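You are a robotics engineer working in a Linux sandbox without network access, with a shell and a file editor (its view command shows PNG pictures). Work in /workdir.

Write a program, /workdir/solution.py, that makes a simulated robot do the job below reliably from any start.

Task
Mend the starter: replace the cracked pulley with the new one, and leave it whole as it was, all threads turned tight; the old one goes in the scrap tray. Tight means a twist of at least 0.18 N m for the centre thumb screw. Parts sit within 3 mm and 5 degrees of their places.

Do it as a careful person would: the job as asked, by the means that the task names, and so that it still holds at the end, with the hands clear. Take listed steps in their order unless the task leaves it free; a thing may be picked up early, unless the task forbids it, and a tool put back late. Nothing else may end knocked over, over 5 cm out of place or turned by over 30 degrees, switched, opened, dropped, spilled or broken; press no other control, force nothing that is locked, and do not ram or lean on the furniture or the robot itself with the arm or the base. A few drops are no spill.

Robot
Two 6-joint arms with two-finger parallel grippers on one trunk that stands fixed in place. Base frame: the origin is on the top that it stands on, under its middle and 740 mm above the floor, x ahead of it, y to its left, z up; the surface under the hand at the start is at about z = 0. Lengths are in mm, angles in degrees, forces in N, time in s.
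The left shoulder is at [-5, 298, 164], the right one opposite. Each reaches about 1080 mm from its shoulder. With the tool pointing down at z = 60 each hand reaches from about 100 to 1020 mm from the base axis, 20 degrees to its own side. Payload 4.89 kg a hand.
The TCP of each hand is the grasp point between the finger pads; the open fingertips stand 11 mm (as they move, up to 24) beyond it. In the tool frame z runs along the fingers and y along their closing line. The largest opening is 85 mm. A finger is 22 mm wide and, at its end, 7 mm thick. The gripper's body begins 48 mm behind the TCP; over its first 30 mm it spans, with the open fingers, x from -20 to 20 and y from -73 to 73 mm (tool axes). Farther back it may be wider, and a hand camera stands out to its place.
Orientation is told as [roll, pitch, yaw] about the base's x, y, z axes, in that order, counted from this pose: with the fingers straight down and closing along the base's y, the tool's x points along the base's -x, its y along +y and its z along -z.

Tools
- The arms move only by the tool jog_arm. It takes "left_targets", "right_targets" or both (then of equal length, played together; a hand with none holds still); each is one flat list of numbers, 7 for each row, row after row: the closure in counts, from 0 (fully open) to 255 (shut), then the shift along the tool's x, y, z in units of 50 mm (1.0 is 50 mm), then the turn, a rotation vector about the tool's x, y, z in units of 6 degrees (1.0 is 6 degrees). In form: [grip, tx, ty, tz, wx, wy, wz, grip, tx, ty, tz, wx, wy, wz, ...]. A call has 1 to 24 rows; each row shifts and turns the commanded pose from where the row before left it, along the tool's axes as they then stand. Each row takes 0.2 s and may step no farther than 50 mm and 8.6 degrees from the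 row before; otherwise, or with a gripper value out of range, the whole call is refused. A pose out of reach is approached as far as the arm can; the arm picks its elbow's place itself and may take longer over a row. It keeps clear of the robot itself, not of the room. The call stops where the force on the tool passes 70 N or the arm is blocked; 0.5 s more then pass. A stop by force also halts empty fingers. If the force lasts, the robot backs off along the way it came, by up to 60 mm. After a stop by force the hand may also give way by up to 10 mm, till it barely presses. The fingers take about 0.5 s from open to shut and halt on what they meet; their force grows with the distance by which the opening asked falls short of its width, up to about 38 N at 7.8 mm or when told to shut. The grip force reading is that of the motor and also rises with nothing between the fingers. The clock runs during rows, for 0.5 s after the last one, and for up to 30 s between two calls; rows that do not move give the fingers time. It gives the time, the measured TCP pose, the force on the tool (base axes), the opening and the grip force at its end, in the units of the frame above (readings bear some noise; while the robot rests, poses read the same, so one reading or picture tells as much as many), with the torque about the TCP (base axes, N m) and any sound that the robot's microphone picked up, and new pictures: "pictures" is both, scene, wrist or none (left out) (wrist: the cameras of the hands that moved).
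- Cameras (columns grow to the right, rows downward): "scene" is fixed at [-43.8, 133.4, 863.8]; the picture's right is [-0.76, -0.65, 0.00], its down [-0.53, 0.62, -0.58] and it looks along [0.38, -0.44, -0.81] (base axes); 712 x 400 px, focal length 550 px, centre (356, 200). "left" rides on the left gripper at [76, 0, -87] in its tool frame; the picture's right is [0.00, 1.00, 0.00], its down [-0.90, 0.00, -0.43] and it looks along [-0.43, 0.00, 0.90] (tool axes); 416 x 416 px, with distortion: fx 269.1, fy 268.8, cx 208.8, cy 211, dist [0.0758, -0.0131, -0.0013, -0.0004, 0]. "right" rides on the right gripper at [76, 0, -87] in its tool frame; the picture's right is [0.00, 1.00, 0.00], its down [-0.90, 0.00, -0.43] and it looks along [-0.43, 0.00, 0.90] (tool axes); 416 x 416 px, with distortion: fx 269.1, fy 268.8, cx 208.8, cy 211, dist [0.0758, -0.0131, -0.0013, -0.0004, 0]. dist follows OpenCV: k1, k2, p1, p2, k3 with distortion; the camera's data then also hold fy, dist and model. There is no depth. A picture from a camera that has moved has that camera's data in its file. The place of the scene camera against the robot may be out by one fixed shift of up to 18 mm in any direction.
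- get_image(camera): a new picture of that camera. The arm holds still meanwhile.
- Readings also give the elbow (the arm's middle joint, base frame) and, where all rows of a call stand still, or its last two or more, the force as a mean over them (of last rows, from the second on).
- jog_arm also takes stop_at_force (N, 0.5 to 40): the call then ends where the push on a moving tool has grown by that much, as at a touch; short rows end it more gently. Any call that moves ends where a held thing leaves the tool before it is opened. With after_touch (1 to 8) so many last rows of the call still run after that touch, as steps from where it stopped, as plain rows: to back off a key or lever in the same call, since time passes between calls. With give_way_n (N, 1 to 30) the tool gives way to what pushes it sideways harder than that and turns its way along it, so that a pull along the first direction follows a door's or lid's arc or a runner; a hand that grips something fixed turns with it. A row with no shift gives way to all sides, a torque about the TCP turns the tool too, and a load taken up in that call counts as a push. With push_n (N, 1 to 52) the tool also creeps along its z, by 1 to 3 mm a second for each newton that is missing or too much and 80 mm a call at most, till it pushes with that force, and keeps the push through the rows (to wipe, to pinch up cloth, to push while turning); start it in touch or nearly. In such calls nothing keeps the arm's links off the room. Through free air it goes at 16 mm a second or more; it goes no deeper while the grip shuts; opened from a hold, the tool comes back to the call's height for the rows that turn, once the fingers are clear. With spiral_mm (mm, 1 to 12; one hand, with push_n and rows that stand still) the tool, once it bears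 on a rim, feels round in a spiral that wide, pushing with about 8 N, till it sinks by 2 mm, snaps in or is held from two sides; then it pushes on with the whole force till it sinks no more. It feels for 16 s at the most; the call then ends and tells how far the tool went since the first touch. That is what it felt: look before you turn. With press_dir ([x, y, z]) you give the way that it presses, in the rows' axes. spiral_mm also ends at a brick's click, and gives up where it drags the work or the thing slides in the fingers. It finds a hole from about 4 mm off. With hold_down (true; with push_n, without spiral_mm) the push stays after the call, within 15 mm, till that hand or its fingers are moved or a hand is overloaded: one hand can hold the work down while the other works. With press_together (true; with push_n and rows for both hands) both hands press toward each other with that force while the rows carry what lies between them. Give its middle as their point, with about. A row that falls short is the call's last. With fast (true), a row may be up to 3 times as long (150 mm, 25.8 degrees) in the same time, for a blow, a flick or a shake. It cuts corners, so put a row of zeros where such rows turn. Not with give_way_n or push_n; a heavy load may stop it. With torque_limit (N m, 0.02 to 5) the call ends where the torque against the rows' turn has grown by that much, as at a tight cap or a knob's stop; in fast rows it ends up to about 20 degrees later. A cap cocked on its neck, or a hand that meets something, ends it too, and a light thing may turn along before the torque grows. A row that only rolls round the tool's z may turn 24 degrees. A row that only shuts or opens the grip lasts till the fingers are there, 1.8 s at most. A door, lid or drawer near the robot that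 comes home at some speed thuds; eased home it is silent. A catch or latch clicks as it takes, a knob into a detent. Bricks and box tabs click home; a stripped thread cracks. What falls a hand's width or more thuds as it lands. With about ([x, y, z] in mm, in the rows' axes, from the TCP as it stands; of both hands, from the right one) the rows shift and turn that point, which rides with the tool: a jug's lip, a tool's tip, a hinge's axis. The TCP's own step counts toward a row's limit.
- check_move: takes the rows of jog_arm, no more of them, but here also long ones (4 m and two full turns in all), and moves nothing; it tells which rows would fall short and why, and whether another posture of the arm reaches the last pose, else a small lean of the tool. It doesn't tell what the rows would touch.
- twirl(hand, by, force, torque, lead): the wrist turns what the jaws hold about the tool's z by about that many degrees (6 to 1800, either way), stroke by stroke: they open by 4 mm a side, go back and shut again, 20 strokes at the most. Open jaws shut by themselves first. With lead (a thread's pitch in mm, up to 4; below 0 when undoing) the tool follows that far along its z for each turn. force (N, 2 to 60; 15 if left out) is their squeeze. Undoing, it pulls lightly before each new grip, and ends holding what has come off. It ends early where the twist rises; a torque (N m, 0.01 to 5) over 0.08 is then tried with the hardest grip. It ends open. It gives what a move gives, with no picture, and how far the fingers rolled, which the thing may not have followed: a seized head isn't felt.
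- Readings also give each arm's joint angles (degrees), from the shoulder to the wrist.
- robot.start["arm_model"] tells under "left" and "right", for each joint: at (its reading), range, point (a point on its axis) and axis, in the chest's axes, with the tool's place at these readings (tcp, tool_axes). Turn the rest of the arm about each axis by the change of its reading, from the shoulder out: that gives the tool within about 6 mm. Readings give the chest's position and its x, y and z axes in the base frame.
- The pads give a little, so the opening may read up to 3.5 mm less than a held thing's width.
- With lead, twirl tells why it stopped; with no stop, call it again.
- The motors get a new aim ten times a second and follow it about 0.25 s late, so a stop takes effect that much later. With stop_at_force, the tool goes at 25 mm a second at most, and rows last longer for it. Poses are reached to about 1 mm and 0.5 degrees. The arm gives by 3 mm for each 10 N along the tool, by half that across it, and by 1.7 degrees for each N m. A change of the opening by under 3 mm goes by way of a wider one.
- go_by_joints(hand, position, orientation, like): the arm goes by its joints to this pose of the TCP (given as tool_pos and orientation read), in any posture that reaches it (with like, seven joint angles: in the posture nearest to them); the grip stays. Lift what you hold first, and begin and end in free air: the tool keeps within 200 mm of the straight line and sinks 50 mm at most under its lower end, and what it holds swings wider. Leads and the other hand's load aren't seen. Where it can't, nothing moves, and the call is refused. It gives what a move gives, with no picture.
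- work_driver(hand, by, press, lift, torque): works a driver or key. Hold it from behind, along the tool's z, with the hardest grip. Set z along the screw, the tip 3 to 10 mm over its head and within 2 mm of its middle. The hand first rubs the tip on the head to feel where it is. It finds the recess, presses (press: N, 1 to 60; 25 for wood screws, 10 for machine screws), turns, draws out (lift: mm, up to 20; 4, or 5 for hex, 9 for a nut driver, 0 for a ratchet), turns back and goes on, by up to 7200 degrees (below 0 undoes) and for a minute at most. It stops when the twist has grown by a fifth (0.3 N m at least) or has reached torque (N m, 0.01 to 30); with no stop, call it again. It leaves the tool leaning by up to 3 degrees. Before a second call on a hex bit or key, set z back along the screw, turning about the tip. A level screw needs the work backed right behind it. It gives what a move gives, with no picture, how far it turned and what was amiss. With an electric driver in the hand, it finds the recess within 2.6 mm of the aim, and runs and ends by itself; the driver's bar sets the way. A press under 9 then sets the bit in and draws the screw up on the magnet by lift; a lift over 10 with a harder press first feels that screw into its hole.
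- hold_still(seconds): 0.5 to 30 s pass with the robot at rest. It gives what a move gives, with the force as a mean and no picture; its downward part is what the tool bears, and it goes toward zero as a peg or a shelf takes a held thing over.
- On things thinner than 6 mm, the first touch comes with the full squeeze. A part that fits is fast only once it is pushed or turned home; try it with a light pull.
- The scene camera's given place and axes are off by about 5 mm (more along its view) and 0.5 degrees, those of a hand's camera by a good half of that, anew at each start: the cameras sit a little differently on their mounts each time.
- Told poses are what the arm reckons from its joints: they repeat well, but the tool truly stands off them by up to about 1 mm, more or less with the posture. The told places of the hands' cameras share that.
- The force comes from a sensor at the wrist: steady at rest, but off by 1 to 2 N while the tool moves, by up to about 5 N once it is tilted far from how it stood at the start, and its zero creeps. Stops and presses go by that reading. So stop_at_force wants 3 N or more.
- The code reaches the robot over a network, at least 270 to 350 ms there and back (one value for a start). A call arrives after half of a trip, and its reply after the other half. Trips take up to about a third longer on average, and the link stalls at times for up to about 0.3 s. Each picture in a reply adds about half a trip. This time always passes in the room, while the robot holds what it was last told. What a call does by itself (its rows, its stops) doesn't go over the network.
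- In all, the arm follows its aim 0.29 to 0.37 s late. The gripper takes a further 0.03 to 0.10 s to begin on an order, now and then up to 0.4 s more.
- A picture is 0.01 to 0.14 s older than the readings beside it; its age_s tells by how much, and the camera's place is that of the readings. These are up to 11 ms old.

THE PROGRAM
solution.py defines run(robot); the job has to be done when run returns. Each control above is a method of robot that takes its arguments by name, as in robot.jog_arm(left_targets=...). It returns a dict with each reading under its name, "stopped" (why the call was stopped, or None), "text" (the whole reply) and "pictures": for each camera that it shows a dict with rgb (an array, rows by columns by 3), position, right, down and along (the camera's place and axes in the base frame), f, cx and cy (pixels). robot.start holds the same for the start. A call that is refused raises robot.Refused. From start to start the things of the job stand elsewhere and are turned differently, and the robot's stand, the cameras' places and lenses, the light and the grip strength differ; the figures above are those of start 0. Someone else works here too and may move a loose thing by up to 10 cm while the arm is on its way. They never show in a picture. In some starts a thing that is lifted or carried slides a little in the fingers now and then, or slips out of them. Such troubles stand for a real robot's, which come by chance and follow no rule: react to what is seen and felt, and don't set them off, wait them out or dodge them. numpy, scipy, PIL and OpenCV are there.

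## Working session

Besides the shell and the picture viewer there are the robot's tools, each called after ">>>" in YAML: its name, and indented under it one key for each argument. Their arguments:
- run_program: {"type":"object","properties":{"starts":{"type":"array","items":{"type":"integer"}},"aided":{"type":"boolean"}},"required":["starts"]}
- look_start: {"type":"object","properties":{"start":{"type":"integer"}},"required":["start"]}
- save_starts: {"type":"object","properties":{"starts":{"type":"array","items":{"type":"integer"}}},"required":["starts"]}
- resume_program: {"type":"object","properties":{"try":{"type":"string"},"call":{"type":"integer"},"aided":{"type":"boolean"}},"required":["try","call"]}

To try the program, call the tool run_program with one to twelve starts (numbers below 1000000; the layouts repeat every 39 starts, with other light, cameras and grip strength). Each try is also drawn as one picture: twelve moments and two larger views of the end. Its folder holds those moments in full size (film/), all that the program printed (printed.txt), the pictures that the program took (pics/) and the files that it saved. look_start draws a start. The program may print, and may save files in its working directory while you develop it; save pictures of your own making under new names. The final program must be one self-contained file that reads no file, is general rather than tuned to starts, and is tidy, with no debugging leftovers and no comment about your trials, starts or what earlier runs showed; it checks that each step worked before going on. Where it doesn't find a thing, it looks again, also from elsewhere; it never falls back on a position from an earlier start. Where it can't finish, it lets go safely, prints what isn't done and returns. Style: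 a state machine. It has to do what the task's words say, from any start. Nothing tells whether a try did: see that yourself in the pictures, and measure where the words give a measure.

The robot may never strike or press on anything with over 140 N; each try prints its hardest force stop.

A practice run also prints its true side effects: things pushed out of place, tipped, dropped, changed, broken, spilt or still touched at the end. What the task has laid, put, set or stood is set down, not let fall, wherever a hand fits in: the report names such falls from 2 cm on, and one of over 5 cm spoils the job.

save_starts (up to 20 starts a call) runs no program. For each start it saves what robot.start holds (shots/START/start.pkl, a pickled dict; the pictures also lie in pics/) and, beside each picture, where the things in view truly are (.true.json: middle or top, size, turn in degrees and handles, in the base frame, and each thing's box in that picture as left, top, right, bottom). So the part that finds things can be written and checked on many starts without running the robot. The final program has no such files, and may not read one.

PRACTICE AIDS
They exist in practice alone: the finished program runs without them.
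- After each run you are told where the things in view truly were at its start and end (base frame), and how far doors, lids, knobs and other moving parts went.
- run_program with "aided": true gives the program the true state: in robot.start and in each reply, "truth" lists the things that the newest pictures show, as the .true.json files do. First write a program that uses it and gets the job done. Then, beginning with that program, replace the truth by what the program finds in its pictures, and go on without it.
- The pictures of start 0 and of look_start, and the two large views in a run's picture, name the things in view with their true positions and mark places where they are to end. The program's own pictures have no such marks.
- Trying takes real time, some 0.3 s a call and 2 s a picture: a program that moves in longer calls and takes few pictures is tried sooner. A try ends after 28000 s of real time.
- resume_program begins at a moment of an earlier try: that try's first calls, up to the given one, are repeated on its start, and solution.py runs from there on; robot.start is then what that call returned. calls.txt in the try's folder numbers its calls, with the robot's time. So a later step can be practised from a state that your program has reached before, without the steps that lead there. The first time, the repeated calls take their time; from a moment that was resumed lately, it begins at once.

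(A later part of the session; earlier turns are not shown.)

```bash
cd /workdir; ls; cat build.sh; wc -l src/*.py; cat src/f_tumble.py
```

```text
build.sh
cal1.py
cal12.pkl
cases.py
col.py
dry.py
e1.py
e10.py
e11.py
e12.py
e13.py
e14.py
e15.py
e2.py
e3.py
e4.py
e5.py
e6.py
e7.py
e8.py
e9.py
ed.py
fix11.npy
g5.pkl
hl.py
lf.py
lib.py
mk.sh
mosaic.py
mount11.npy
o1.py
o2.py
pics
pm.py
pw.py
runs
s.py
sc1.py
sc2.py
sc3.py
sc4.py
sc5.py
screwcases.pkl
shots
solution.py
src
src_019
src_022
src_024
src_026
src_027
src_032
start0
summ.py
sw.py
t1.py
t10.py
t2.py
t3.py
t4.py
t5.py
t6.py
t7.py
t8.py
t9.py
tt.py
u.py
v
vis.py
x1.py
x2.py
x3.py
#!/bin/bash
cd /workdir
cat src/[a-h]_*.py > solution.py
if [ "$1" != final ]; then cat src/z_dev.py >> solution.py; for f in "$@"; do cat src/$f.py >> solution.py; done; fi
wc -l solution.py
    95 src/a_head.py
   161 src/b_models.py
   364 src/c_vision.py
   192 src/d_arm.py
   125 src/e_room.py
   417 src/f_skills.py
   132 src/f_tumble.py
   301 src/g_job.py
    33 src/x_exp.py
    26 src/y_drop.py
     1 src/y_pawl.py
     1 src/y_screw.py
   100 src/z_dev.py
  1948 total
# ---------------------------------------------------------------- things that have fallen

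LEAN_RANGE = (-35, 67)      # of the hand near the bench: camera down, camera up


def hand_points(grip):
    """Points on the hand's surface, with the fingers anywhere between open and all but shut on a grip."""
    tip, outer, across = -fingertip_depth(grip.width), grip.opening / 2 + 7, np.linspace(-11, 11, 5)
    half = [*product(across, np.linspace(grip.width / 2 + 2, outer, 4), (tip, tip + 6)),
            *((x, outer + 0.8 * (z - 6), tip + z) for x in across for z in (10, 14, 18, 23, 28)),
            *product((-20, 20), range(0, 74, 18), (35, 78)), *product((-100, -75), (0, 22), [62]),
            *((x, y, z) for z in range(90, 300, 25) for x, y in ((52, 0), (36, 36), (-36, 36)))]
    return np.vstack([half, np.multiply(half, (1, -1, 1))])


def fallen_grips(thing):
    """Yield the ways to grip a thing as it lies, across a level line: cost, grip, the hand's frame, its lean afterward.

    Leaning the hand about that line turns the thing toward the upright, by a quarter turn at a time.
    """
    part, axis = thing.part, thing.frame[:3, 2]
    needed = min(tilt_of(thing.frame), 62 if part is PAWL else 90)
    flat = part is not PAWL and abs(axis[2]) > 0.999
    turns = product(range(0, 360, 30 if flat else 90), (0, -14, 14) if part is PAWL else (0,))
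    for (turn, skew), (rank, solid) in product(turns, enumerate(part.solids)):
        rights, level = flat or turn % 180 > 0, pose(yaw=hinge_of(part, thing.frame) + turn + skew)
        corners = carried_by(np.linalg.inv(level) @ thing.frame, solid.corners if rights else part.corners)
        ends = [corners[side * corners[:, 1] > (side * corners[:, 1]).max() - 2] for side in (1, -1)]
        middle, width = (middle_of(ends[0]) + middle_of(ends[1])) / 2, np.ptp(corners[:, 1])
        middle[1], cost = middle_of(corners)[1], abs(skew) / 4 + rank
        if not 9 < width < 70 or rank and not rights:
            continue
        grip = Grip(carried_by(np.linalg.inv(thing.frame) @ level, middle), 0, (), width, 1.1 * width + 7, width - 7)
        tilt = wrapped(direction_of((axis[2], axis @ level[:3, 0])) + 1) - 1
        for lean, aside, depth in product(range(-30, 46, 15), (0, -7, 7), (6, 4.4, 3.4, 2.4)):
            hand = nudged(nudged(level, [*middle, 0, lean, 0]), [aside, 0, fingertip_depth(width) - depth, 0, 0, 0])
            after = np.clip(lean - rights * np.clip(tilt, -90, 90), *LEAN_RANGE)
            missing = max(0, needed - abs(after - lean)) / 8
            strain = abs(lean) / 15 + max(0, after - 50) / 10 + abs(aside) / 5 + (6 - depth) / 2
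            yield cost + missing + missing ** 2 / 3 + strain, grip, hand, after


class Salvage(Handling):
    """Finding a thing that has fallen, and bringing it upright onto the bare bench."""

    def crowding(self, hand, grip, floor, things):
        """How far the hand, with a margin, would reach below a floor or into some things."""
        points = carried_by(hand, hand_points(grip))
        near = [thing for thing in things if gap(thing.position, hand[:3, 3]) < 350]
        return max(0.0, 1.5 - min([points[:, 2].min() - floor, *(thing.distance(points) for thing in near)]))

    def clears_tall_things(self, arm, st):
        """Whether the hand, the wrist and the forearm's end, which come low as the hand leans, stay off all that is mapped."""
        heights, (swing, wrist) = self.room.heights(), arm.swing_at(st)
        forearm = wrist + WRIST_OFFSET * arm.wrist_sense * heading(swing + 90)
        return math.hypot(*st[3:5]) < 20 or self.room.lowest(heights, arm, [st])[0] < st[2] + 60 and all(
            heights[self.room.within(point, 50)].max() < point[2] - 20 for point in (wrist, forearm, forearm - WRIST_LINK * heading(swing)))

    def leads(self, arm, thing, others):
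        """Yield points where a fallen thing may lie: round about where it fell, from above and aslant, then anywhere."""
        centre, low = thing.middle, self.room.heights() < 30
        if thing.corners[:, 2].min() < 15:
            yield centre
        for half, pictures in ((170, islice(self.look_down_on(arm, centre, 200, -30), 4)),
                               (110, islice(self.look_down_on(arm, centre, 130, -90), 5)), (400, self.look_about(arm))):
            views, grid = list(pictures), level_grid(centre, half, 4.0)
            fits = [lying([view for view in views if view.sees(point)], thing.part, point, others)
                    for point in blobs(views, thing.part, grid, low[self.room.cell(grid)], others)]
            for fit in sorted(fits, key=lambda fit: -fit.quality)[:3]:
                if fit.quality > 0.6 * FOUND:
                    yield carried_by(fit.frame, thing.part.middle)

    def locate(self, arm, thing):
        """Find where and how a fallen thing lies, from slanting pictures all round it.  Returns these."""
        others = [(other.part, other.frame) for other in self.standing() if not other.in_doubt]
        arm.open_to(FULL_OPENING, later=True)
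        for point in self.leads(arm, thing, others):
            views = list(islice(self.look_down_on(arm, point, 75 + point[2], -70), 4))
            if len(views) > 1 and (fit := lying(views, thing.part, point, others)).quality > FOUND:
                thing.put(fit.frame)
                return views
        raise Trouble(f'the {thing.part.name} is not to be found')

    def lies_ready(self, thing, views):
        """Whether a located thing stands upright and free on the bench.  If so, its exact pose is taken over."""
        upright = abs(thing.middle[2] - thing.part.middle[2]) < 8 and tilt_of(thing.frame) < 35
        if not upright or self.room_for(thing)[self.room.cell(thing.middle)] < thing.part.radius + 6:
            return False
        fits = [fit for view in views for fit in discover(view, thing.part, thing.middle, 12, 0)
                if fit.quality > 0.7 and fit.cover > 0.3 and gap(carried_by(fit.frame, thing.part.middle), thing.middle) < 4]
        if fits:
            self.accept(thing, max(fits, key=lambda fit: fit.quality), 0)
        return bool(fits)

    def pick_fallen(self, arm, thing, tried):
        """Take up a located thing, by preference in a way not yet tried.  Returns the lean that rights it."""
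        things = [thing, *(other for other in self.standing() if not other.in_doubt)]
        floor, heights, options = thing.corners[:, 2].min() - 1, self.room.heights(), []
        for cost, grip, hand, after in fallen_grips(thing):
            cost += 10 * self.crowding(hand, grip, floor, things)
            for st in (st for st in arm.ways(hand) if arm.may_stand(st, self.other(arm))):
                repeats = sum(8 * (np.linalg.norm(other - st) < 25) + 1.5 * (abs(other[4] - st[4]) < 5) for other in tried)
                options.append((cost + repeats + abs(st[5] - arm.at[5]) / 200, grip, st, after))
        options = sorted(options, key=lambda option: option[0])[:300]
        for _, grip, st, after in sorted(options, key=lambda option: option[0] + self.awkwardness(arm, option[2], heights))[:40]:
            if self.clears_tall_things(arm, st) and self.can_work_at(arm, st):
                arm.open_to(grip.opening, later=True)
                self.travel(arm, raised(st, HOVER))
                tried.append(st)
                self.pick(arm, thing, st, grip)
                return after
        raise OutOfReach(f'the {thing.part.name} is out of reach')

    def set_down_leaning(self, arm, wanted):
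        """Set the held thing on a clear spot of the bench, with the hand leaning as nearly as wanted as there is room for."""
        thing = arm.load
        seat = self.bench_seat(thing, thing.position, [arm], abs(wanted) * 1.3)
        others = [other for other in self.standing() if not other.in_doubt]
        for lean in np.linspace(wanted, arm.aim[4], 1 + int(abs(wanted - arm.aim[4]) / 7)):
            hand = frame_of(np.array([0, 0, 0, 0, lean, 0]))
            corners = carried_by(hand @ thing.offset, thing.part.corners)
            foot = pose([*middle_of(corners)[:2], min(corners[:, 2].min(), carried_by(hand, hand_points(arm.grip))[:, 2].min())])
            for _, _, st in self.placings(arm, seat, np.linalg.inv(hand) @ foot, arm.at[5], self.room.heights()):
                if not self.crowding(frame_of(st), arm.grip, -2, others) and self.clears_tall_things(arm, st) and self.can_work_at(arm, st):
                    self.travel(arm, raised(st, LOW_THINGS + 10))
                    self.lower(arm, st, seat)
                    self.let_go(arm, thing.frame)
                    self.travel(arm, stance([*st[:2], 100], st[5]))
                    return
        raise Trouble(f'there is no way to set the {thing.part.name} down')
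```

```bash
cd /workdir; cat src/c_vision.py
```

```text
# ---------------------------------------------------------------- seeing

def fingertip_depth(width):
    """How far the fingertips stand beyond the TCP at an opening."""
    return float(np.interp(width, [0, 18, 26, 41, 55, 68, 85], [24.6, 24.8, 24.3, 22.9, 20.4, 17.2, 11.3]))


def bench_colour(rgb):
    """The middle colour of a picture's green pixels."""
    rgb = rgb.reshape(-1, 3).astype(float)
    green = rgb[(rgb[:, 1] > 1.015 * np.maximum(rgb[:, 0], rgb[:, 2])) & (rgb[:, 1] > 60)]
    green = green if len(green) > 2000 else rgb
    return np.median(green / (green[:, 1:2] + 1), axis=0) * np.median(green[:, 1])


def camera_frame(picture):
    frame = pose(picture['position'])
    u, _, vt = np.linalg.svd(np.array([picture['right'], picture['down'], picture['along']]).T)
    frame[:3, :3] = u @ vt
    return frame


class View:
    """A picture of a hand camera, with the hand as it stood.

    `mount` is the correction of the camera's told place, `held` the part in the fingers and its pose.
    """

    def __init__(self, picture, bench, mount, hand, width, held=None):
        self.lens = (picture['f'], picture.get('fy', picture['f']), picture['cx'], picture['cy'])
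        self.dist = picture.get('dist', np.zeros(5))
        self.image = ((picture['rgb'] + 3.0) / bench).astype(np.float32)
        self.told = camera_frame(picture)
        self.camera = nudged(self.told, mount)
        self.hand, self.width, self.held = hand, width, held
        self.behind_load = self.silhouette([] if held is None else [held])

    def project(self, points, camera=None):
        camera = self.camera if camera is None else camera
        local = (points - camera[:3, 3]) @ camera[:3, :3]
        depth = np.maximum(local[..., 2], 1.0)
        x, y = np.clip(local[..., 0] / depth, -1.5, 1.5), np.clip(local[..., 1] / depth, -1.5, 1.5)
        k1, k2, p1, p2, k3 = self.dist
        r2 = x * x + y * y
        gain = 1 + r2 * (k1 + r2 * (k2 + r2 * k3))
        fx, fy, cx, cy = self.lens
        return np.stack([fx * (x * gain + 2 * p1 * x * y + p2 * (r2 + 2 * x * x)) + cx,
                         fy * (y * gain + p1 * (r2 + 2 * y * y) + 2 * p2 * x * y) + cy], axis=-1)

    def sample(self, pixels, image=None):
        """The picture's values at an array (rows x columns x 2) of pixel positions."""
        return cv2.remap(self.image if image is None else image, pixels.astype(np.float32), None,
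                         cv2.INTER_LINEAR, borderMode=cv2.BORDER_REPLICATE)

    def sees(self, points, past_load=True):
        """Which points lie in the picture, hidden neither by the gripper nor by what it holds."""
        pixels = self.project(points)
        rows, columns = self.image.shape[:2]
        clear = ((pixels > 2) & (pixels < [columns - 3, rows - 3])).all(axis=-1)
        to_hand = np.linalg.inv(self.hand)
        eye, local = carried_by(to_hand, self.camera[:3, 3]), carried_by(to_hand, points)
        tip = -fingertip_depth(self.width) - 1.5
        for x in (-20, -12, 0, 12):
            share = (x - eye[0]) / np.maximum(local[..., 0] - eye[0], 1e-6)
            y, z = np.abs(eye[1] + share * (local[..., 1] - eye[1])), eye[2] + share * (local[..., 2] - eye[2])
            finger = (z > (tip if x > -20 else tip + 36)) & (y > self.width / 2 - 2.5) & (y < self.width / 2 + 11 + 0.8 * (z - tip - 8).clip(0))
            clear &= ~((share < 1) & (finger | (z > 36)))
        if past_load:
            column, row = np.moveaxis(pixels.clip(0, [columns - 1, rows - 1]).astype(int), -1, 0)
            clear &= self.behind_load[row, column] == 0
        return clear

    def silhouette(self, placed):
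        """A mask of the pixels that some parts, each at its pose, take up, with a margin."""
        mask = np.zeros(self.image.shape[:2], np.uint8)
        for part, frame in placed:
            for solid in part.solids:
                cv2.fillConvexPoly(mask, cv2.convexHull(self.project(carried_by(frame, solid.corners)).astype(np.int32)), 1)
        return cv2.dilate(mask, cv2.getStructuringElement(cv2.MORPH_ELLIPSE, (7, 7)))

    def hue(self, name):
        """A picture of how surely each pixel is of a colour class, from 0 to 1."""
        red, green, blue = np.moveaxis(np.log(cv2.GaussianBlur(self.image, (0, 0), 0.8)), -1, 0)
        u, v = red - green, blue - green
        warm, rosy, light = u - v, u + 0.5 * v, np.maximum(red, blue)
        margins = {
            'bench': lambda: [0.5 + (0.1 - np.hypot(u, v)) / 0.06, (green + 1.0) / 0.3],
            'blue': lambda: [(-warm - 0.2) / 0.3],
            'red': lambda: [(u + 0.3 * v - 0.6) / 0.3],
            'brown': lambda: [(warm - 0.25) / 0.2, (0.85 - u) / 0.2, (rosy - 0.12) / 0.08],
            'brass': lambda: [np.maximum((warm - 0.2) / 0.2, (green - 0.3) / 0.1), (0.2 - rosy) / 0.08],
            'white': lambda: [(u + v - 0.06) / 0.1, (0.35 - np.abs(warm)) / 0.1, (green + 0.45) / 0.3],
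            'steel': lambda: [(rosy - 0.04) / 0.08, (0.4 - np.abs(warm)) / 0.15, (light + 0.9) / 0.4],
            'black': lambda: [(rosy - 0.06) / 0.08, (0.45 - np.abs(warm)) / 0.15, (-0.45 - light) / 0.25],
            'dark': lambda: [(-0.45 - light) / 0.25],
        }
        return np.min(margins[name](), axis=0).clip(0, 1)

    def patches(self, name, others):
        """A colour class without thin fringes, its bleeding into the dark, wide areas, and what known parts account for."""
        hue = cv2.morphologyEx(self.hue(name), cv2.MORPH_OPEN, np.ones((5, 5)) if name == 'steel' else np.ones((3, 3)))
        if name == 'red':
            hue *= self.image[..., 0]
            hue /= cv2.dilate(hue, np.ones((7, 7))).clip(0.3)
        if name == 'black':
            hue = (-np.log(cv2.GaussianBlur(self.image, (0, 0), 0.8).mean(axis=2)) / 1.6).clip(0, 1.3) * np.maximum(hue, 0.7)
        if name in ('red', 'steel'):
            _, areas, stats, _ = cv2.connectedComponentsWithStats((hue > 0.3).astype(np.uint8))
            wide = (areas > 0) & (stats[areas, cv2.CC_STAT_AREA] > (42 * self.lens[0] / (self.camera[2, 3] - 25)) ** 2)
            hue *= 1 - cv2.dilate(wide.astype(np.uint8), np.ones((5, 5)))
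        return hue * (1 - self.silhouette([(part, frame) for part, frame in others if part.hue == name]))

    def plan(self, name, grid, z):
        """A colour class laid out on a level grid of points, and where that grid is seen."""
        points = np.dstack([grid, np.full(grid.shape[:2], float(z))])
        seen = self.sees(points)
        return self.sample(self.project(points), self.hue(name)) * seen, seen

    def shows_colour(self, part, frame):
        """Whether a round part's colour is there in the picture, all round its axis."""
        height, radius, _ = part.patch
        ring = carried_by(frame, [radius * heading(angle) + [0, 0, height] for angle in range(0, 360, 15)])
        seen = self.sees(ring)
        return seen.sum() > 6 and self.sample(self.project(ring)[None], self.hue(part.hue))[0, seen].mean() > 0.6

    def showing(self, part, frame):
        """The rows of a part's edges that should show, were it at that pose."""
        points = carried_by(frame, part.edges[:, :3])
        toward = (self.camera[:3, 3] - points) @ frame[:3, :3]
        above, facing = toward[:, 2] > 0, (toward * part.edges[:, 3:6]).sum(axis=1) > 0
        shown = np.choose(part.edges[:, 9].astype(int), [above, ~above, facing == above, facing != above])
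        in_hand = self.held is not None and self.held[0] is part and gap(self.held[1][:3, 3], frame[:3, 3]) < 25 \
            and abs(self.held[1][2, 3] - frame[2, 3]) < 15
        return part.edges[shown & self.sees(points, not in_hand)]

    def edges_near(self, rows, frame, reach):
        """For each edge sample: the nearby pixel where the picture has such an edge, its normal, its strength."""
        points, normals = carried_by(frame, rows[:, :3]), rows[:, 3:6] @ frame[:3, :3].T
        pixels = self.project(points)
        along = self.project(points + 0.1 * np.cross(frame[:3, 2], normals)) - pixels
        across = along[:, ::-1] * [1, -1] / np.linalg.norm(along, axis=1, keepdims=True)
        across *= np.sign(((self.project(points + 0.1 * normals) - pixels) * across).sum(axis=1, keepdims=True))
        offsets = np.arange(-reach - 2, reach + 2.01, 0.25)
        profile = (self.sample(pixels[:, None] + offsets[:, None] * across[:, None]) * rows[:, None, 6:9]).sum(axis=2)
        slope = -4 * gaussian_filter1d(profile, 2.5, axis=1, order=1)
        slope = np.where(rows[:, 10:], np.abs(slope), slope)
        before, at, after = slope[:, 7:-9], slope[:, 8:-8], slope[:, 9:-7]
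        peaks = at * (at >= before) * (at > after)
        best = (np.arange(len(rows)), (peaks * np.exp(-0.7 * (offsets[8:-8] / reach) ** 2)).argmax(axis=1))
        curve = np.minimum(before[best] - 2 * at[best] + after[best], -1e-9)
        found = offsets[8:-8][best[1]] + 0.25 * np.clip(0.5 * (before[best] - after[best]) / curve, -1, 1)
        return pixels + found[:, None] * across, across, peaks[best]


@dataclass
class Fit:
    frame: np.ndarray
    quality: float      # the share of the showing edge samples that are met in the pictures
    cover: float = 1.0  # the share of all edge samples that show, in the best picture
    mount: np.ndarray = None


ON_A_SURFACE = (30, 30, 0.2, 0, 0, 30)
AT_ANY_HEIGHT = (30, 30, 5, 0, 0, 30)
EDGE_STRENGTH = 0.035
FOUND = 0.35        # the least match at which a fallen thing counts as found


def refine(views, part, frame, freedom=ON_A_SURFACE, axes=None, mount_freedom=(0,) * 6, reaches=(4, 3, 2, 2), seeds=None):
    """Least-squares fit of a part's edges to pictures.

    `freedom` is how far each of the six coordinates may be off, in the frame `axes`; `mount_freedom` is the same for
    the camera.
    """
    spread = np.array([*freedom, *mount_freedom], float)
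    if axes is None:
        axes = frame
        spread[5] *= part.period > 0
    rest = np.linalg.inv(axes) @ frame
    free = np.flatnonzero(spread)
    state = np.zeros(12)
    cameras = [view.camera for view in views]

    def misses(values):
        at = nudged(axes, values[:6]) @ rest
        return np.concatenate([((view.project(carried_by(at, rows[:, :3]), nudged(camera, values[6:])) - pixels) * across).sum(axis=1)
                               for view, camera, rows, pixels, across, _ in matches])

    for reach in reaches:
        matches = []
        for view, camera, frame in zip(views, cameras, seeds or [nudged(axes, state[:6]) @ rest] * len(views)):
            view.camera = nudged(camera, state[6:])
            rows = view.showing(part, frame)
            if len(rows):
                matches.append((view, camera, rows, *view.edges_near(rows, frame, reach)))
            view.camera = camera
        seeds = None
        if not matches:
            return Fit(frame, 0.0, 0.0, state[6:])
        strength = np.concatenate([match[5] for match in matches])
        for _ in range(3):
            miss = misses(state)
            slopes = np.column_stack([(misses(state + 0.01 * np.eye(12)[i]) - miss) / 0.01 for i in free])
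            weight = (strength / EDGE_STRENGTH - 0.5).clip(0, 1) / (1 + (miss / max(0.2 * reach, 1.5 * np.median(np.abs(miss)))) ** 2) / 0.5 ** 2
            normal = slopes.T @ (weight[:, None] * slopes) + np.diag(spread[free] ** -2)
            state[free] -= np.linalg.solve(normal, slopes.T @ (weight * miss) + state[free] / spread[free] ** 2)
    met = (np.abs(misses(state)) < 0.9) & (strength > EDGE_STRENGTH)
    cover = max(len(match[2]) for match in matches) / len(part.edges)
    return Fit(nudged(axes, state[:6]) @ rest, float(met.mean()), cover, state[6:])


def search(view, part, frame, shift, turn, step, turn_step):
    """The pose near `frame` at which the part's edges have the most contrast, by trying all on a grid."""
    image = cv2.GaussianBlur(view.image, (0, 0), max(0.5, 0.4 * step * view.lens[0] / np.linalg.norm(view.camera[:3, 3] - frame[:3, 3])))
    offsets = np.arange(-round(shift / step), round(shift / step) + 1) * step
    shifts = np.array([(x, y, 0) for x in offsets for y in offsets])
    turns = np.arange(-round(turn / turn_step), round(turn / turn_step) + 1) * turn_step if part.period else [0]
    best, best_score = frame, -np.inf
    for angle in turns:
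        turned = nudged(frame, [0, 0, 0, 0, 0, angle])
        rows = view.showing(part, turned)
        if len(rows) == 0:
            continue
        inside, outside = (view.sample(view.project(carried_by(turned, rows[:, :3] + side * rows[:, 3:6]) + shifts[:, None]), image)
                           for side in (-max(step, 1.0), max(step, 1.0)))
        contrast = ((inside - outside) * rows[:, 6:9]).sum(axis=2)
        score = np.where(rows[:, 10], np.abs(contrast), contrast).clip(-0.1, 0.3).sum(axis=1) / (len(rows) + 5)
        if score.max() > best_score:
            best, best_score = pose(shifts[score.argmax()]) @ turned, score.max()
    return best


def level_grid(centre, half, step):
    offsets = np.arange(-half, half + step / 2, step)
    return np.dstack(np.meshgrid(centre[0] + offsets, centre[1] + offsets, indexing='ij'))


def candidates(view, part, centre, half, z):
    """Places within `half` of a centre where a patch of the part's colour and size lies, the likeliest first."""
    height, inner, outer = part.patch
    step = min(3.0, inner / 2)
    grid = level_grid(centre, half + outer, step)
    hue, seen = view.plan(part.hue, grid, z + height)
    distance = np.linalg.norm(level_grid((0, 0), step * math.ceil(outer / step + 1), step), axis=2)

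    def ring_mean(radius, least):
        ring = (np.abs(distance - radius) < step).astype(np.float32)
        total, count = (cv2.filter2D(a.astype(np.float32), -1, ring, borderType=cv2.BORDER_CONSTANT) for a in (hue, seen))
        return total / np.maximum(count, least * ring.sum())

    score = cv2.GaussianBlur(ring_mean(inner, 0.7) - ring_mean(outer, 0.3), (0, 0), 0.3 * (outer - inner) / step / 2)
    peaks = np.argwhere((score == cv2.dilate(score, np.ones((9, 9)))) & (score > 0.2))
    return [grid[i, j] for i, j in sorted(peaks, key=lambda ij: -score[ij[0], ij[1]])[:4]]


def match(view, part, frame, shift, turn, freedom=ON_A_SURFACE):
    """Fit a part that lies within a shift and a turn of a pose."""
    if shift > 3:
        frame = search(view, part, frame, shift, turn, 2.0, min(12.0, 180 / part.radius))
        turn = turn if part.period == 180 else min(turn, 12)
    return refine([view], part, search(view, part, frame, 2.4, turn, 0.8, min(6.0, 120 / part.radius)), freedom)


def discover(view, part, centre, half, z, freedom=ON_A_SURFACE):
    """All fits of a part that stands at height z within `half` of a centre, the best first."""
    fits = [match(view, part, pose([x, y, z]), 10, part.period / 2, freedom) for x, y in candidates(view, part, centre, half, z)]
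    return sorted(fits, key=lambda fit: -fit.quality * min(1.0, fit.cover / 0.5))


def outline_contrast(view, hue, corners, offset):
    """For each of many poses of a convex solid: how much more of a hue lies just inside its outline than just outside."""
    pixels = view.project(corners)
    ends = np.take_along_axis(pixels, (pixels @ np.transpose(circle(1))).argmax(axis=1)[..., None], axis=1)
    along = np.roll(ends, -1, axis=1) - ends
    length = np.linalg.norm(along, axis=2)
    out = along[..., ::-1] * [offset, -offset] / (length[..., None] + 1e-6)
    contrast = sum(view.sample(ends + share * along - out, hue) - view.sample(ends + share * along + out, hue) for share in (0.25, 0.75))
    return (contrast * length).sum(axis=1) / (2 * length.sum(axis=1))


def support(others, points, margin):
    """How high some parts, each at its pose, reach near each of some points."""
    return np.max([(np.linalg.norm(points[..., :2] - frame[:2, 3], axis=-1) < part.radius + margin) * (frame[2, 3] + part.corners[:, 2].max())
                   for part, frame in others], axis=0)


def blobs(views, part, grid, allowed, others):
    """Points over the allowed cells of a grid where the pictures agree on a patch of the part's colour and size."""
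    size = np.ptp(part.solids[0].corners[:, 1]) / 2
    points = np.vstack([np.dstack([grid, np.full(grid.shape[:2], z)]) for z in range(5, 70, 6)])
    votes, voters = np.zeros(points.shape[:2]), 1.5
    for view in views:
        hue = sum(view.patches(name, others) for name in {solid.hue for solid in part.solids if solid.hue})
        pixels = size * view.lens[0] / (1.1 * view.camera[2, 3] - 15)
        spots = cv2.GaussianBlur(hue, (0, 0), 0.4 * pixels) - cv2.GaussianBlur(hue, (0, 0), 1.5 * pixels)
        seen = view.sees(points)
        votes, voters = votes + np.sqrt(view.sample(view.project(points), spots).clip(0)) * seen, voters + seen
    votes *= np.tile(allowed, (len(points) // len(grid), 1)) * (points[..., 2] < support(others, points, size) + 32) / voters
    found = []
    while len(found) < 10 and votes.max() > 0.12:
        found.append(points[np.unravel_index(votes.argmax(), votes.shape)])
        votes[np.linalg.norm(points[..., :2] - found[-1][:2], axis=2) < size + 20] = 0
    return found


def tumbled(views, part, near, others):
    """The fit of a part that may lie any way up near a point: many guesses climb toward the best match of its outlines.

    `others` are the known parts with their poses.
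    """
    solids = [solid for solid in part.solids if solid.hue]
    size = np.ptp(solids[0].corners[:, 1]) / 2
    hues = [{solid.hue: view.patches(solid.hue, others) for solid in solids} for view in views]
    random = np.random.default_rng(0)
    places = near + random.normal(0, 7, (1, 2500, 3))
    turns = Rotation.random(2500, random_state=0).as_matrix()[None]
    for spread, keep in zip(np.geomspace(1, 0.05, 40), np.geomspace(200, 10, 40).astype(int)):
        sunk = (turns[..., 2, :] @ (part.corners - part.middle).T).min(axis=2) + places[..., 2] + 1.5
        scores = 0.01 * turns[..., 2, 2] + sunk.clip(None, 0) / 20
        for solid, weight in zip(solids, (1, 1, 0.4)):
            corners = ((solid.corners - part.middle) @ np.swapaxes(turns, 2, 3) + places[:, :, None]).reshape(scores.size, -1, 3)
            for view, hue in zip(views, hues):
                offset = max(1.0, 0.45 * size * spread) * view.lens[0] / np.linalg.norm(view.camera[:3, 3] - near)
                blurred = cv2.GaussianBlur(hue[solid.hue], (0, 0), 0.5 * offset)
                scores += weight * outline_contrast(view, blurred, corners, offset).reshape(scores.shape) / len(views)
        best = np.argsort(-scores.max(axis=0))[:keep]
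        best = (scores.argmax(axis=0)[best], best)
        steps = random.normal(size=(12, keep, 6)) * random.uniform(0, spread, (12, keep, 2)).repeat(3, axis=2) * ([0.5 * size] * 3 + [0.6] * 3)
        steps[0] = 0
        places = places[best] + steps[..., :3]
        turns = Rotation.from_rotvec(steps[..., 3:].reshape(-1, 3)).as_matrix().reshape(12, keep, 3, 3) @ turns[best]
    frame = pose(places[0, 0])
    frame[:3, :3] = turns[0, 0]
    change = wrapped(-tilt_of(frame), 180)
    hinge = np.cross(frame[2, :3], (0, 0, 1))
    if abs(change) < 9:
        frame = nudged(frame, [0, 0, 0, *(change * hinge / (np.linalg.norm(hinge) + 1e-9))])
    return Fit(nudged(frame, [*-part.middle, 0, 0, 0]), scores.max())


def hinge_of(part, frame):
    """The direction of the level line about which a fallen part has rolled over."""
    return direction_of(frame[:3, :3] @ heading(PAWL_SLANT)) if part is PAWL else direction_of(frame[:3, 2]) + 90


def at_rest(views, part, frame, near, others):
    """A small part's outlines tell only roughly how it lies, so its edges are tried in each way that it can rest."""
    fits = [Fit(frame, 0.0)]
    for (roll, turn), middle, sunk in product(part.rests, (carried_by(frame, part.middle), near), (0, 4, 8)):
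        axes = pose(middle - [0, 0, sunk], hinge_of(part, frame))
        guess = nudged(nudged(axes, [0, 0, 0, roll, 0, 0]) @ pose(yaw=turn), [*-part.middle, 0, 0, 0])
        fit = refine(views, LOOSE_PAWL if part is PAWL else part, guess, (3, 3, 3, 0, 0, 15), axes, reaches=(5, 4, 3, 2, 2))
        if -3 < carried_by(fit.frame, part.corners)[:, 2].min() < support(others, middle, part.radius) + 6:
            fits.append(fit)
    return max(fits, key=lambda fit: fit.quality - (0.15 * (fit.frame[:3, 2] @ frame[:3, 2] < 0) if part is SCREW else 0))


def lying(views, part, near, others):
    """The fit of a fallen part near a point: by its edges where these are clear, else by its outlines."""
    rough = tumbled(views, part, near, others)
    exact = at_rest(views, part, rough.frame, near, others)
    return Fit((exact if exact.quality > FOUND else rough).frame, max(rough.quality, exact.quality - 0.15))
```

```bash
cd /workdir; cat src/f_skills.py
```

```text
# ---------------------------------------------------------------- finding, picking and placing

HIGH = 330.0        # a TCP height that clears everything on the bench
LOW_THINGS = 38.0   # what is no higher may be missing from the map
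HOVER = 45.0        # over a grip, to look at the thing
PARKING = {'left': (-20, 450), 'right': (-150, 520)}        # bearing and distance from the arm's foot
LOOKOUTS = {'left': [((280, 60), -90), ((280, -120), -90), ((280, -300), -90), ((470, -260), -90),
                     ((200, -150), -150), ((420, -420), -90), ((450, -50), 0), ((250, 100), -170)],
            'right': [((200, -740), 30), ((340, -600), 60), ((380, -400), 90), ((300, -190), 130), ((480, -650), 90), ((470, -200), 130)]}


def grip_frame(thing, turn, lean):
    """The hand's frame for a grip: turned against the thing, and leaning about its closing line.

    The more it leans, the nearer to the pads' low corners it holds the thing, so that these go no deeper.
    """
    grip = thing.part.grip
    sine, cosine = abs(math.sin(math.radians(lean))), math.cos(math.radians(lean))
    aside = np.clip(11 - (grip.depth - 2 * cosine) / max(sine, 1e-6), 0, 9)
    height = (grip.depth - (11 - aside) * sine) / cosine
    return nudged(nudged(nudged(thing.frame, [*grip.point, 0, 0, turn]), [0, 0, 0, 0, lean, 0]),
                  [-math.copysign(aside, lean), 0, fingertip_depth(grip.width) - height, 0, 0, 0])


class Handling:
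    """What both arms can do with the things on the bench."""

    def __init__(self, robot):
        self.left, self.right = Arm(robot, 'left'), Arm(robot, 'right')
        self.room = Room()
        self.things = []

    def other(self, arm):
        return self.right if arm is self.left else self.left

    def standing(self):
        return [thing for thing in self.things if not thing.in_hand]

    # ---- getting about

    def detours(self, arm, start, goal):
        """Ways from one stance to another, as the stances between: straight, by a place to turn, or round the arm's foot."""
        ways = [[], [stance(start[:3], goal[5])], [stance(goal[:3], start[5])]]
        middle = (start[:3] + goal[:3]) / 2
        for away in (90, 170):
            aside = middle + away * heading(self.other(arm).bearing(middle))
            ways.append([stance(aside, start[5]), stance(aside, goal[5])])
        first, sweep = arm.bearing(start), arm.bearing(goal) - arm.bearing(start)
        near, far = gap(start, arm.base), gap(goal, arm.base)
        for radius in ((near + far) / 2, 265, 300) if abs(sweep) > 30 else ():
            ways.append([stance(arm.base + np.interp(t, (0, 0.25, 0.75, 1), (near, radius, radius, far)) * heading(first + t * sweep),
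                                start[5] + t * (goal[5] - start[5])) for t in np.linspace(0, 1, math.ceil(abs(sweep) / 20) + 1)[1:-1]])
        return ways

    def route(self, arm, goal, then=()):
        """The lowest clear path to a stance from which the stances `then` are in reach too, or None."""
        start, other = arm.aim, self.other(arm)
        if not all(arm.may_stand(st, other) for st in (goal, *then)):
            return None
        heights = self.room.heights(self.standing()).clip(LOW_THINGS)
        options = []
        for between in self.detours(arm, start, goal):
            way = np.array([start, *between, goal])
            run = np.cumsum([0, *(np.linalg.norm(np.diff(way[:, :2], axis=0), axis=1) + np.linalg.norm(np.diff(way[:, 3:], axis=0), axis=1) + 1e-3)])
            marks = np.union1d(run, np.arange(0, run[-1], 15))
            passed = np.column_stack([np.interp(marks, run, column) for column in way.T])
            clear = maximum_filter1d(self.room.lowest(heights, arm, passed) + 10, 3)
            clear[[0, -1]] = np.maximum(clear[[0, -1]], (start[2], goal[2]))
            for floor in (clear, np.maximum(clear, HIGH))[:1 + (clear.min() < HIGH)]:
                corners = taut_line(marks, floor)
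                passed[:, 2] = np.interp(marks, marks[corners], floor[corners])
                options.append((run[-1] + 4 * floor.max(), passed.copy(), np.union1d(corners, np.searchsorted(marks, run))))
        paths = ([*passed[corners], goal] for _, passed, corners in sorted(options, key=lambda option: option[0])
                 if all(arm.may_stand(st, other) for st in passed[1:]))
        for path in islice(paths, 8):
            reached = arm.reaches([*path, *then])
            if reached == len(path) + len(then):
                return path
            if reached >= len(path) or reached == len(path) - 1 and path[-2][2] > goal[2]:
                break
        return None

    def travel(self, arm, goal):
        path = self.route(arm, goal)
        if path is None or not arm.follow(path):
            raise Trouble(f'the {arm.side} arm does not get to {np.round(goal[:3])}')

    def park(self, arm):
        bearing, distance = PARKING[arm.side]
        self.travel(arm, stance([*(arm.base + distance * heading(bearing))[:2], HIGH], arm.at[5] + bearing - arm.bearing(arm.at)))

    def can_work_at(self, arm, st):
        """Whether a stance is in reach from above, with some room for corrections."""
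        inward = heading(self.other(arm).bearing(st) if arm is self.left else arm.bearing(st))
        nearer = st + [*(-3 * inward[:2]), -3, 0, 0, 0]
        return self.route(arm, raised(st, HOVER), [st, turned(nearer, 3), turned(nearer, -3)]) is not None

    def awkwardness(self, arm, st, heights):
        """A cost for working at a stance: the hand near something tall, or its camera toward the other arm."""
        other = self.other(arm)
        crowding = max(0.0, 1 - (gap(st, other.base) - 130) / 130)
        return (0.03 * min(100.0, max(0.0, self.room.lowest(heights, arm, [st])[0] - st[2] - 30))
                + 3 * crowding * (1 + math.cos(math.radians(st[5] - other.bearing(st)))))

    # ---- looking

    def recognise(self, arm, view, thing):
        """Correct a thing's pose from a picture.  Returns whether the picture shows it."""
        part, freedom = thing.part, ON_A_SURFACE if arm.calibrated else AT_ANY_HEIGHT
        if thing.base is not None:
            if not self.recognise(arm, view, thing.base):
                return False
            if part is PAWL:
                fits = [match(view, part, thing.frame, 2, 8, freedom)]
            else:
                fits = [refine([view], part, thing.frame, (0.5, 0.5, 0.2, 0, 0, 1.5))]
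                if not part.period or fits[0].quality < 0.6:
                    return fits[0].quality > 0.55 or view.shows_colour(part, thing.frame)
        else:
            fits = [match(view, part, thing.frame, 8, 12, freedom)]
            if fits[0].quality < 0.72:
                fits = [fit for fit in discover(view, part, thing.position, 170, thing.position[2], freedom)
                        if fit.quality > 0.75 and fit.cover > 0.3] + fits
        if fits[0].quality < 0.6 or fits[0].cover < 0.15:
            return False
        self.accept(thing, fits[0], thing.position[2])
        return True

    @staticmethod
    def accept(thing, fit, z):
        """Take over a fit, keeping the known height and, of the turns that look alike, the one nearest to the last."""
        yaw = yaw_of(fit.frame)
        if thing.offset is not None:
            yaw = yaw_of(thing.frame) + (wrapped(yaw - yaw_of(thing.frame), thing.part.period) if thing.part.period else 0)
        thing.put(pose([*fit.frame[:2, 3], z], yaw), thing.base)

    def look_from(self, arm, position, yaw):
        """A picture with the hand upright at a place, or None if that is out of reach."""
        for st in sorted(arm.ways(pose(position, yaw)), key=lambda st: abs(st[5] - arm.at[5])):
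            path = self.route(arm, st)
            if path is not None and arm.follow(path):
                return arm.look()
        return None

    def look_down_on(self, arm, point, height, back):
        """Yield pictures of a point from above, each from another side: from higher up over things, and never over the unknown."""
        stances = [stance([*(point + back * heading(yaw))[:2], height], yaw) for yaw in arm.at[5] + np.array([0, -80, 80, 160, -160, -40, 40])]
        lowest = self.room.lowest(self.room.heights(), arm, stances)
        for z, st in sorted(zip(lowest.clip(height + 20), stances), key=lambda pair: pair[0]):
            if z < max(Room.TALL - 70, height + 21) and (view := self.look_from(arm, [*st[:2], z - 20], st[5])):
                yield view

    def look_about(self, arm):
        """Yield pictures of the bench from high up."""
        for point, yaw in LOOKOUTS[arm.side]:
            if view := self.look_from(arm, [*point, HIGH], yaw):
                yield view

    @staticmethod
    def sighting(views, part, z):
        """The best fit of a part anywhere in these pictures, or None."""
        fits = [fit for view in views for fit in discover(view, part, (250, -250), 520, z, AT_ANY_HEIGHT)
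                if fit.quality > 0.75 and fit.cover > 0.22]
        return max(fits, default=None, key=lambda fit: sum(other.quality ** 4 * other.cover for other in fits
                                                           if gap(other.frame[:3, 3], fit.frame[:3, 3]) < 15))

    def scan(self, arm, wanted):
        """Look about until each wanted thing is seen, at the height given with it, and map the bench on the way."""
        views, missing = [], dict(wanted)
        for view in self.look_about(arm):
            views.append(view)
            if len(views) >= 4:
                for thing, z in list(missing.items()):
                    if fit := self.sighting(views, thing.part, z):
                        self.accept(thing, fit, missing.pop(thing))
                if not missing:
                    break
        if missing:
            raise Trouble('not to be seen: ' + ', '.join(thing.part.name for thing in missing))
        self.things += [thing for thing in wanted if thing not in self.things]
        for view in views:
            self.room.add(view, self.things)

    def find(self, arm, thing):
        """Look for a thing that is not where it was thought to be: first round about there, then everywhere."""
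        for height, back in ((150, 60), (270, 40)):
            for view in islice(self.look_down_on(arm, thing.position, height, back), 2):
                if self.recognise(arm, view, thing):
                    return
        if thing.base is not None:
            was = thing.position
            self.find(arm, thing.base)
            if gap(was, thing.position) > 15:
                return
        else:
            for view in self.look_about(arm):
                if fit := self.sighting([view], thing.part, thing.position[2]):
                    self.accept(thing, fit, thing.position[2])
                    return
        thing.fallen = thing.part.grip is not None
        raise Trouble(f'the {thing.part.name} is not to be seen')

    def calibrate(self, arm, thing):
        """Find how the camera truly sits on the hand, from pictures of one thing with the wrist turned all ways."""
        arm.open_to(FULL_OPENING, later=True)
        views, frames, places = [], [], [(0, 105), (55, 135), (25, 200)]
        wrists = sorted((-130, -65, 0, 65, 130), reverse=arm.wrist_at(arm.at) > 0)
        for index, wrist in enumerate(wrists):
            yaw = arm.wrist_sense * (wrist - arm.wrist_at(stance(thing.position, 0)))
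            for back, z in places[index % 2:] + places[:index % 2]:
                if view := self.look_from(arm, [*(thing.position + back * heading(yaw))[:2], z], yaw):
                    if not self.recognise(arm, view, thing):
                        self.find(arm, thing)
                        raise Trouble(f'the {thing.part.name} was not where it had been')
                    views.append(view)
                    frames.append(refine([view], thing.part, thing.frame, AT_ANY_HEIGHT, reaches=(8, 5, 3, 2)).frame)
                    break
        fit = refine(views, thing.part, thing.frame, (30, 30, 0.01, 0, 0, 30), mount_freedom=(2, 2, 4, 0.2, 0.2, 0.2), seeds=frames)
        if len(views) < 3 or fit.quality < 0.7:
            raise Trouble(f'the pictures of the {thing.part.name} do not agree')
        arm.mount, arm.calibrated = fit.mount, True
        self.accept(thing, fit, thing.position[2])

    @staticmethod
    def check_load(arm, view):
        """Measure how the held thing sits in the fingers; it may have slid down in them."""
        thing = arm.load
        axes = nudged(arm.frame, [0, 0, 5 - fingertip_depth(arm.width), 0, 0, 0])
        fits = [(refine([view], thing.part, pose((0, 0, -slid)) @ thing.frame, (0.7, 0.4, 0.7, 0, 0.5, 2), axes, reaches=(3, 2, 2)), slid)
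                for slid in np.arange(0, 14, 1.5)]
        fit, _ = max(fits, key=lambda pair: pair[0].quality - 0.015 * pair[1])
        if fit.quality > 0.4:
            thing.put(fit.frame, arm)
        return fit.quality

    # ---- picking and placing

    def placings(self, arm, seat, in_hand, from_yaw, heights):
        """(cost, turn on the seat, stance) for each way to set a thing on a seat, the cheapest first."""
        options = []
        for turn in seat.turns():
            for st in arm.ways(nudged(seat.frame, [0, 0, 0, 0, 0, turn]) @ np.linalg.inv(in_hand)):
                if arm.may_stand(st, self.other(arm)):
                    options.append((abs(st[5] - from_yaw) / 100 + self.awkwardness(arm, st, heights), turn, st))
        return sorted(options, key=lambda option: option[0])

    def choose_grip(self, arm, thing, seat, grips):
        """The best of some grips (turn, lean) and its stance, if possible such that the thing can be set on its seat too."""
        heights, options, placings = self.room.heights(), [], {}
        for turn, lean in grips:
            hand = grip_frame(thing, turn, lean)
            for st in (st for st in arm.ways(hand) if arm.may_stand(st, self.other(arm))):
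                cost = abs(st[5] - arm.at[5]) / 100 + self.awkwardness(arm, st, heights) + abs(lean) / 4
                ends = []
                if seat is not None:
                    kind = (lean, st[5]) if seat.period else lean
                    if kind not in placings:
                        placings[kind] = self.placings(arm, seat, np.linalg.inv(hand) @ thing.frame, st[5], heights)
                    ends = placings[kind]
                    cost += ends[0][0] if ends else 50
                options.append((cost, turn, lean, st, ends))
        fallback, hopeless = None, []
        for _, turn, lean, st, ends in sorted(options, key=lambda option: option[0]):
            if (fallback is None or ends and not any(ends is known for known in hopeless)) and self.can_work_at(arm, st):
                if seat is None or any(self.can_work_at(arm, end) for _, _, end in ends[:8]):
                    return turn, lean, st
                fallback = fallback or (turn, lean, st)
                hopeless.append(ends)
        if fallback is None:
            raise OutOfReach(f'the {thing.part.name} is out of reach')
        return fallback

    def hover_over(self, arm, thing, seat=None, grips=None):
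        """Bring the open hand over a thing and see it there.  Returns the stance in which to grip it."""
        arm.open_to(thing.part.grip.opening, later=True)
        for _ in range(4):
            turn, lean, planned = self.choose_grip(arm, thing, seat, grips or product(thing.part.grip.turns, (0, -12, 12)))
            self.travel(arm, raised(planned, HOVER))
            if not self.recognise(arm, arm.look(), thing):
                self.find(arm, thing)
                continue
            st = stance_of(grip_frame(thing, turn, lean), planned[5])
            if gap(st, planned) < 8 and abs(st[5] - planned[5]) < 8:
                return st
        thing.fallen = thing.base is None
        raise Trouble(f'the {thing.part.name} does not stay where it was seen')

    @staticmethod
    def descend(arm, st):
        """Lower the open hand round a thing."""
        arm.move(raised(st, 30))
        if not arm.move(st, step=5, stop_at_force=7) and arm.at[2] > st[2] + 4:
            arm.move(raised(arm.aim, HOVER))
            raise Trouble('the fingers met something on their way down')

    @staticmethod
    def take_hold(arm, thing, grip):
        """Note a thing as held, centred between the fingers."""
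        offset = np.linalg.inv(arm.frame) @ thing.frame
        offset[1, 3] -= carried_by(offset, grip.point)[1]
        thing.offset, thing.base, arm.load, arm.grip = offset, arm, thing, grip

    def pick(self, arm, thing, st, grip):
        """Grip a thing at a stance and lift it a little."""
        self.descend(arm, st)
        arm.open_to(grip.squeeze, later=True)
        arm.rest()
        if abs(arm.width - grip.width) > 0.5 * (grip.width - grip.squeeze):
            arm.open_to(grip.opening, later=True)
            arm.move(raised(arm.aim, HOVER))
            thing.fallen |= thing.base is None
            raise Trouble(f'the fingers did not close on the {thing.part.name}')
        frame, base = thing.frame, thing.base
        self.take_hold(arm, thing, grip)
        if not arm.move(raised(arm.aim, 12), step=4, stop_at_force=10):
            arm.move(st, step=4, stop_at_force=15)
            self.let_go(arm, frame, base)
            raise Trouble(f'the {thing.part.name} does not come free')

    @staticmethod
    def lower(arm, st, seat):
        """Feel the held thing down to a stance.  Returns whether it has got there."""
        if not arm.move(np.array([*st[:2], arm.aim[2], *st[3:]]), raised(st, seat.entry + 4), step=5, stop_at_force=7):
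            return False
        free = arm.force[2]
        for depth in (2, 4.5, 7):
            if not arm.move(raised(st, -depth), step=1.3, stop_at_force=4) or arm.force[2] - free > 1.5:
                break
        for radius in (0, 0.8, 1.5) if seat.entry else ():
            if arm.at[2] - st[2] < 2:
                break
            here = np.array([*st[:2], arm.aim[2], *st[3:]])
            twist = 2 * radius if seat.period else 0
            circle = [here + [*(radius * heading(a))[:2], 0, 0, 0, twist * math.sin(math.radians(2 * a))] for a in range(0, 450, 45)]
            arm.play(sum(arm.rows([here, *circle, here], 3, 4), []) + [arm.row()] * 6, here,
                     push_n=5, press_dir=[float(value) for value in -TOOL_AXES @ arm.frame[2, :3]])
            arm.aim[2] = arm.at[2] - 5 * GIVE
        return abs(arm.at[2] - st[2]) < (2 if seat.entry else 6)

    @staticmethod
    def let_go(arm, frame, base=None):
        thing, arm.load = arm.load, None
        thing.put(frame, base)
        arm.ease()
        arm.open_to(arm.grip.opening, later=True)
        arm.move(raised(arm.aim, HOVER))

    def place(self, arm, seat):
        """Set the held thing on a seat.  Returns whether that has worked; if not, the thing is still held."""
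        thing = arm.load
        for _ in range(5):
            options = self.placings(arm, seat, thing.offset, arm.at[5], self.room.heights())
            turn, planned = next(((turn, st) for _, turn, st in options if self.can_work_at(arm, st)), (None, None))
            if planned is None:
                return False
            hover = max(seat.entry + 12, LOW_THINGS + 10 - seat.frame[2, 3])
            self.travel(arm, raised(planned, hover))
            view = arm.look()
            self.check_load(arm, view)
            if seat.base is not None and not self.recognise(arm, view, seat.base):
                self.find(arm, seat.base)
                continue
            frame = nudged(seat.frame, [0, 0, 0, 0, 0, turn])
            st = stance_of(frame @ np.linalg.inv(thing.offset), planned[5])
            if gap(st, planned) > 8 or abs(st[5] - planned[5]) > 8:
                continue
            if self.lower(arm, st, seat):
                self.let_go(arm, frame, seat.base if seat.bears else None)
                return True
            arm.move(raised(st, hover), step=10)
            if seat.base is None:
                self.room.bare &= ~self.room.within(frame[:3, 3], thing.part.radius + 30)
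                return False
        return False

    def room_for(self, thing):
        """A map of how far it is to anything but the bare bench and this thing."""
        bare = self.room.bare.copy()
        for other in self.standing():
            if other is not thing and not other.in_doubt and other.base is not thing:
                bare &= ~self.room.under(other, 5)
        return distances(bare)

    def bench_seat(self, thing, near, arms, extra_room=0.0):
        """A bare spot of the bench near a point, clear of everything, where all these arms can work."""
        room, from_tall = self.room_for(thing), distances(self.room.height < 120)
        cost = np.linalg.norm(self.room.grid - near[:2], axis=2) + 2 * (150 + 1.5 * extra_room - from_tall).clip(0)
        cost += 3 * (thing.part.radius + 35 + extra_room - room).clip(0)
        for arm in (self.left, self.right):
            cost += 3 * ((310 if arm in arms else 240) - np.linalg.norm(self.room.grid - arm.base[:2], axis=2)).clip(0)
        cost += 3 * (200 - np.linalg.norm(self.room.grid, axis=2)).clip(0)
        cost[room < thing.part.radius + 15] = np.inf
        for _ in range(8):
            spot = self.room.grid[np.unravel_index(cost.argmin(), cost.shape)]
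            if np.isfinite(cost.min()) and self.can_work_at(arms[0], stance([*spot, 25], arms[0].bearing(spot))):
                return Seat(None, pose([*spot, 0]), 0, play=10)
            cost[self.room.within(spot, 50)] = np.inf
        raise Trouble(f'there is no room on the bench for the {thing.part.name}')

    def resting_place(self, arm, thing):
        """Where a thing can be set down for a while."""
        return self.bench_seat(thing, thing.position, [arm])

    def transfer(self, arm, thing, seat):
        """Take a thing to its seat and see that it is there.  If it won't go there, set it down to be gripped anew."""
        if not seat.holds(thing):
            if arm.load is not thing:
                self.pick(arm, thing, self.hover_over(arm, thing, seat), thing.part.grip)
            if not self.place(arm, seat):
                self.place(arm, self.resting_place(arm, thing))
                raise Trouble(f'the {thing.part.name} does not go into its place from this grip')
        if not self.recognise(arm, arm.look(), thing):
            self.find(arm, thing)
        if not seat.holds(thing):
            raise Trouble(f'the {thing.part.name} does not sit right')
```

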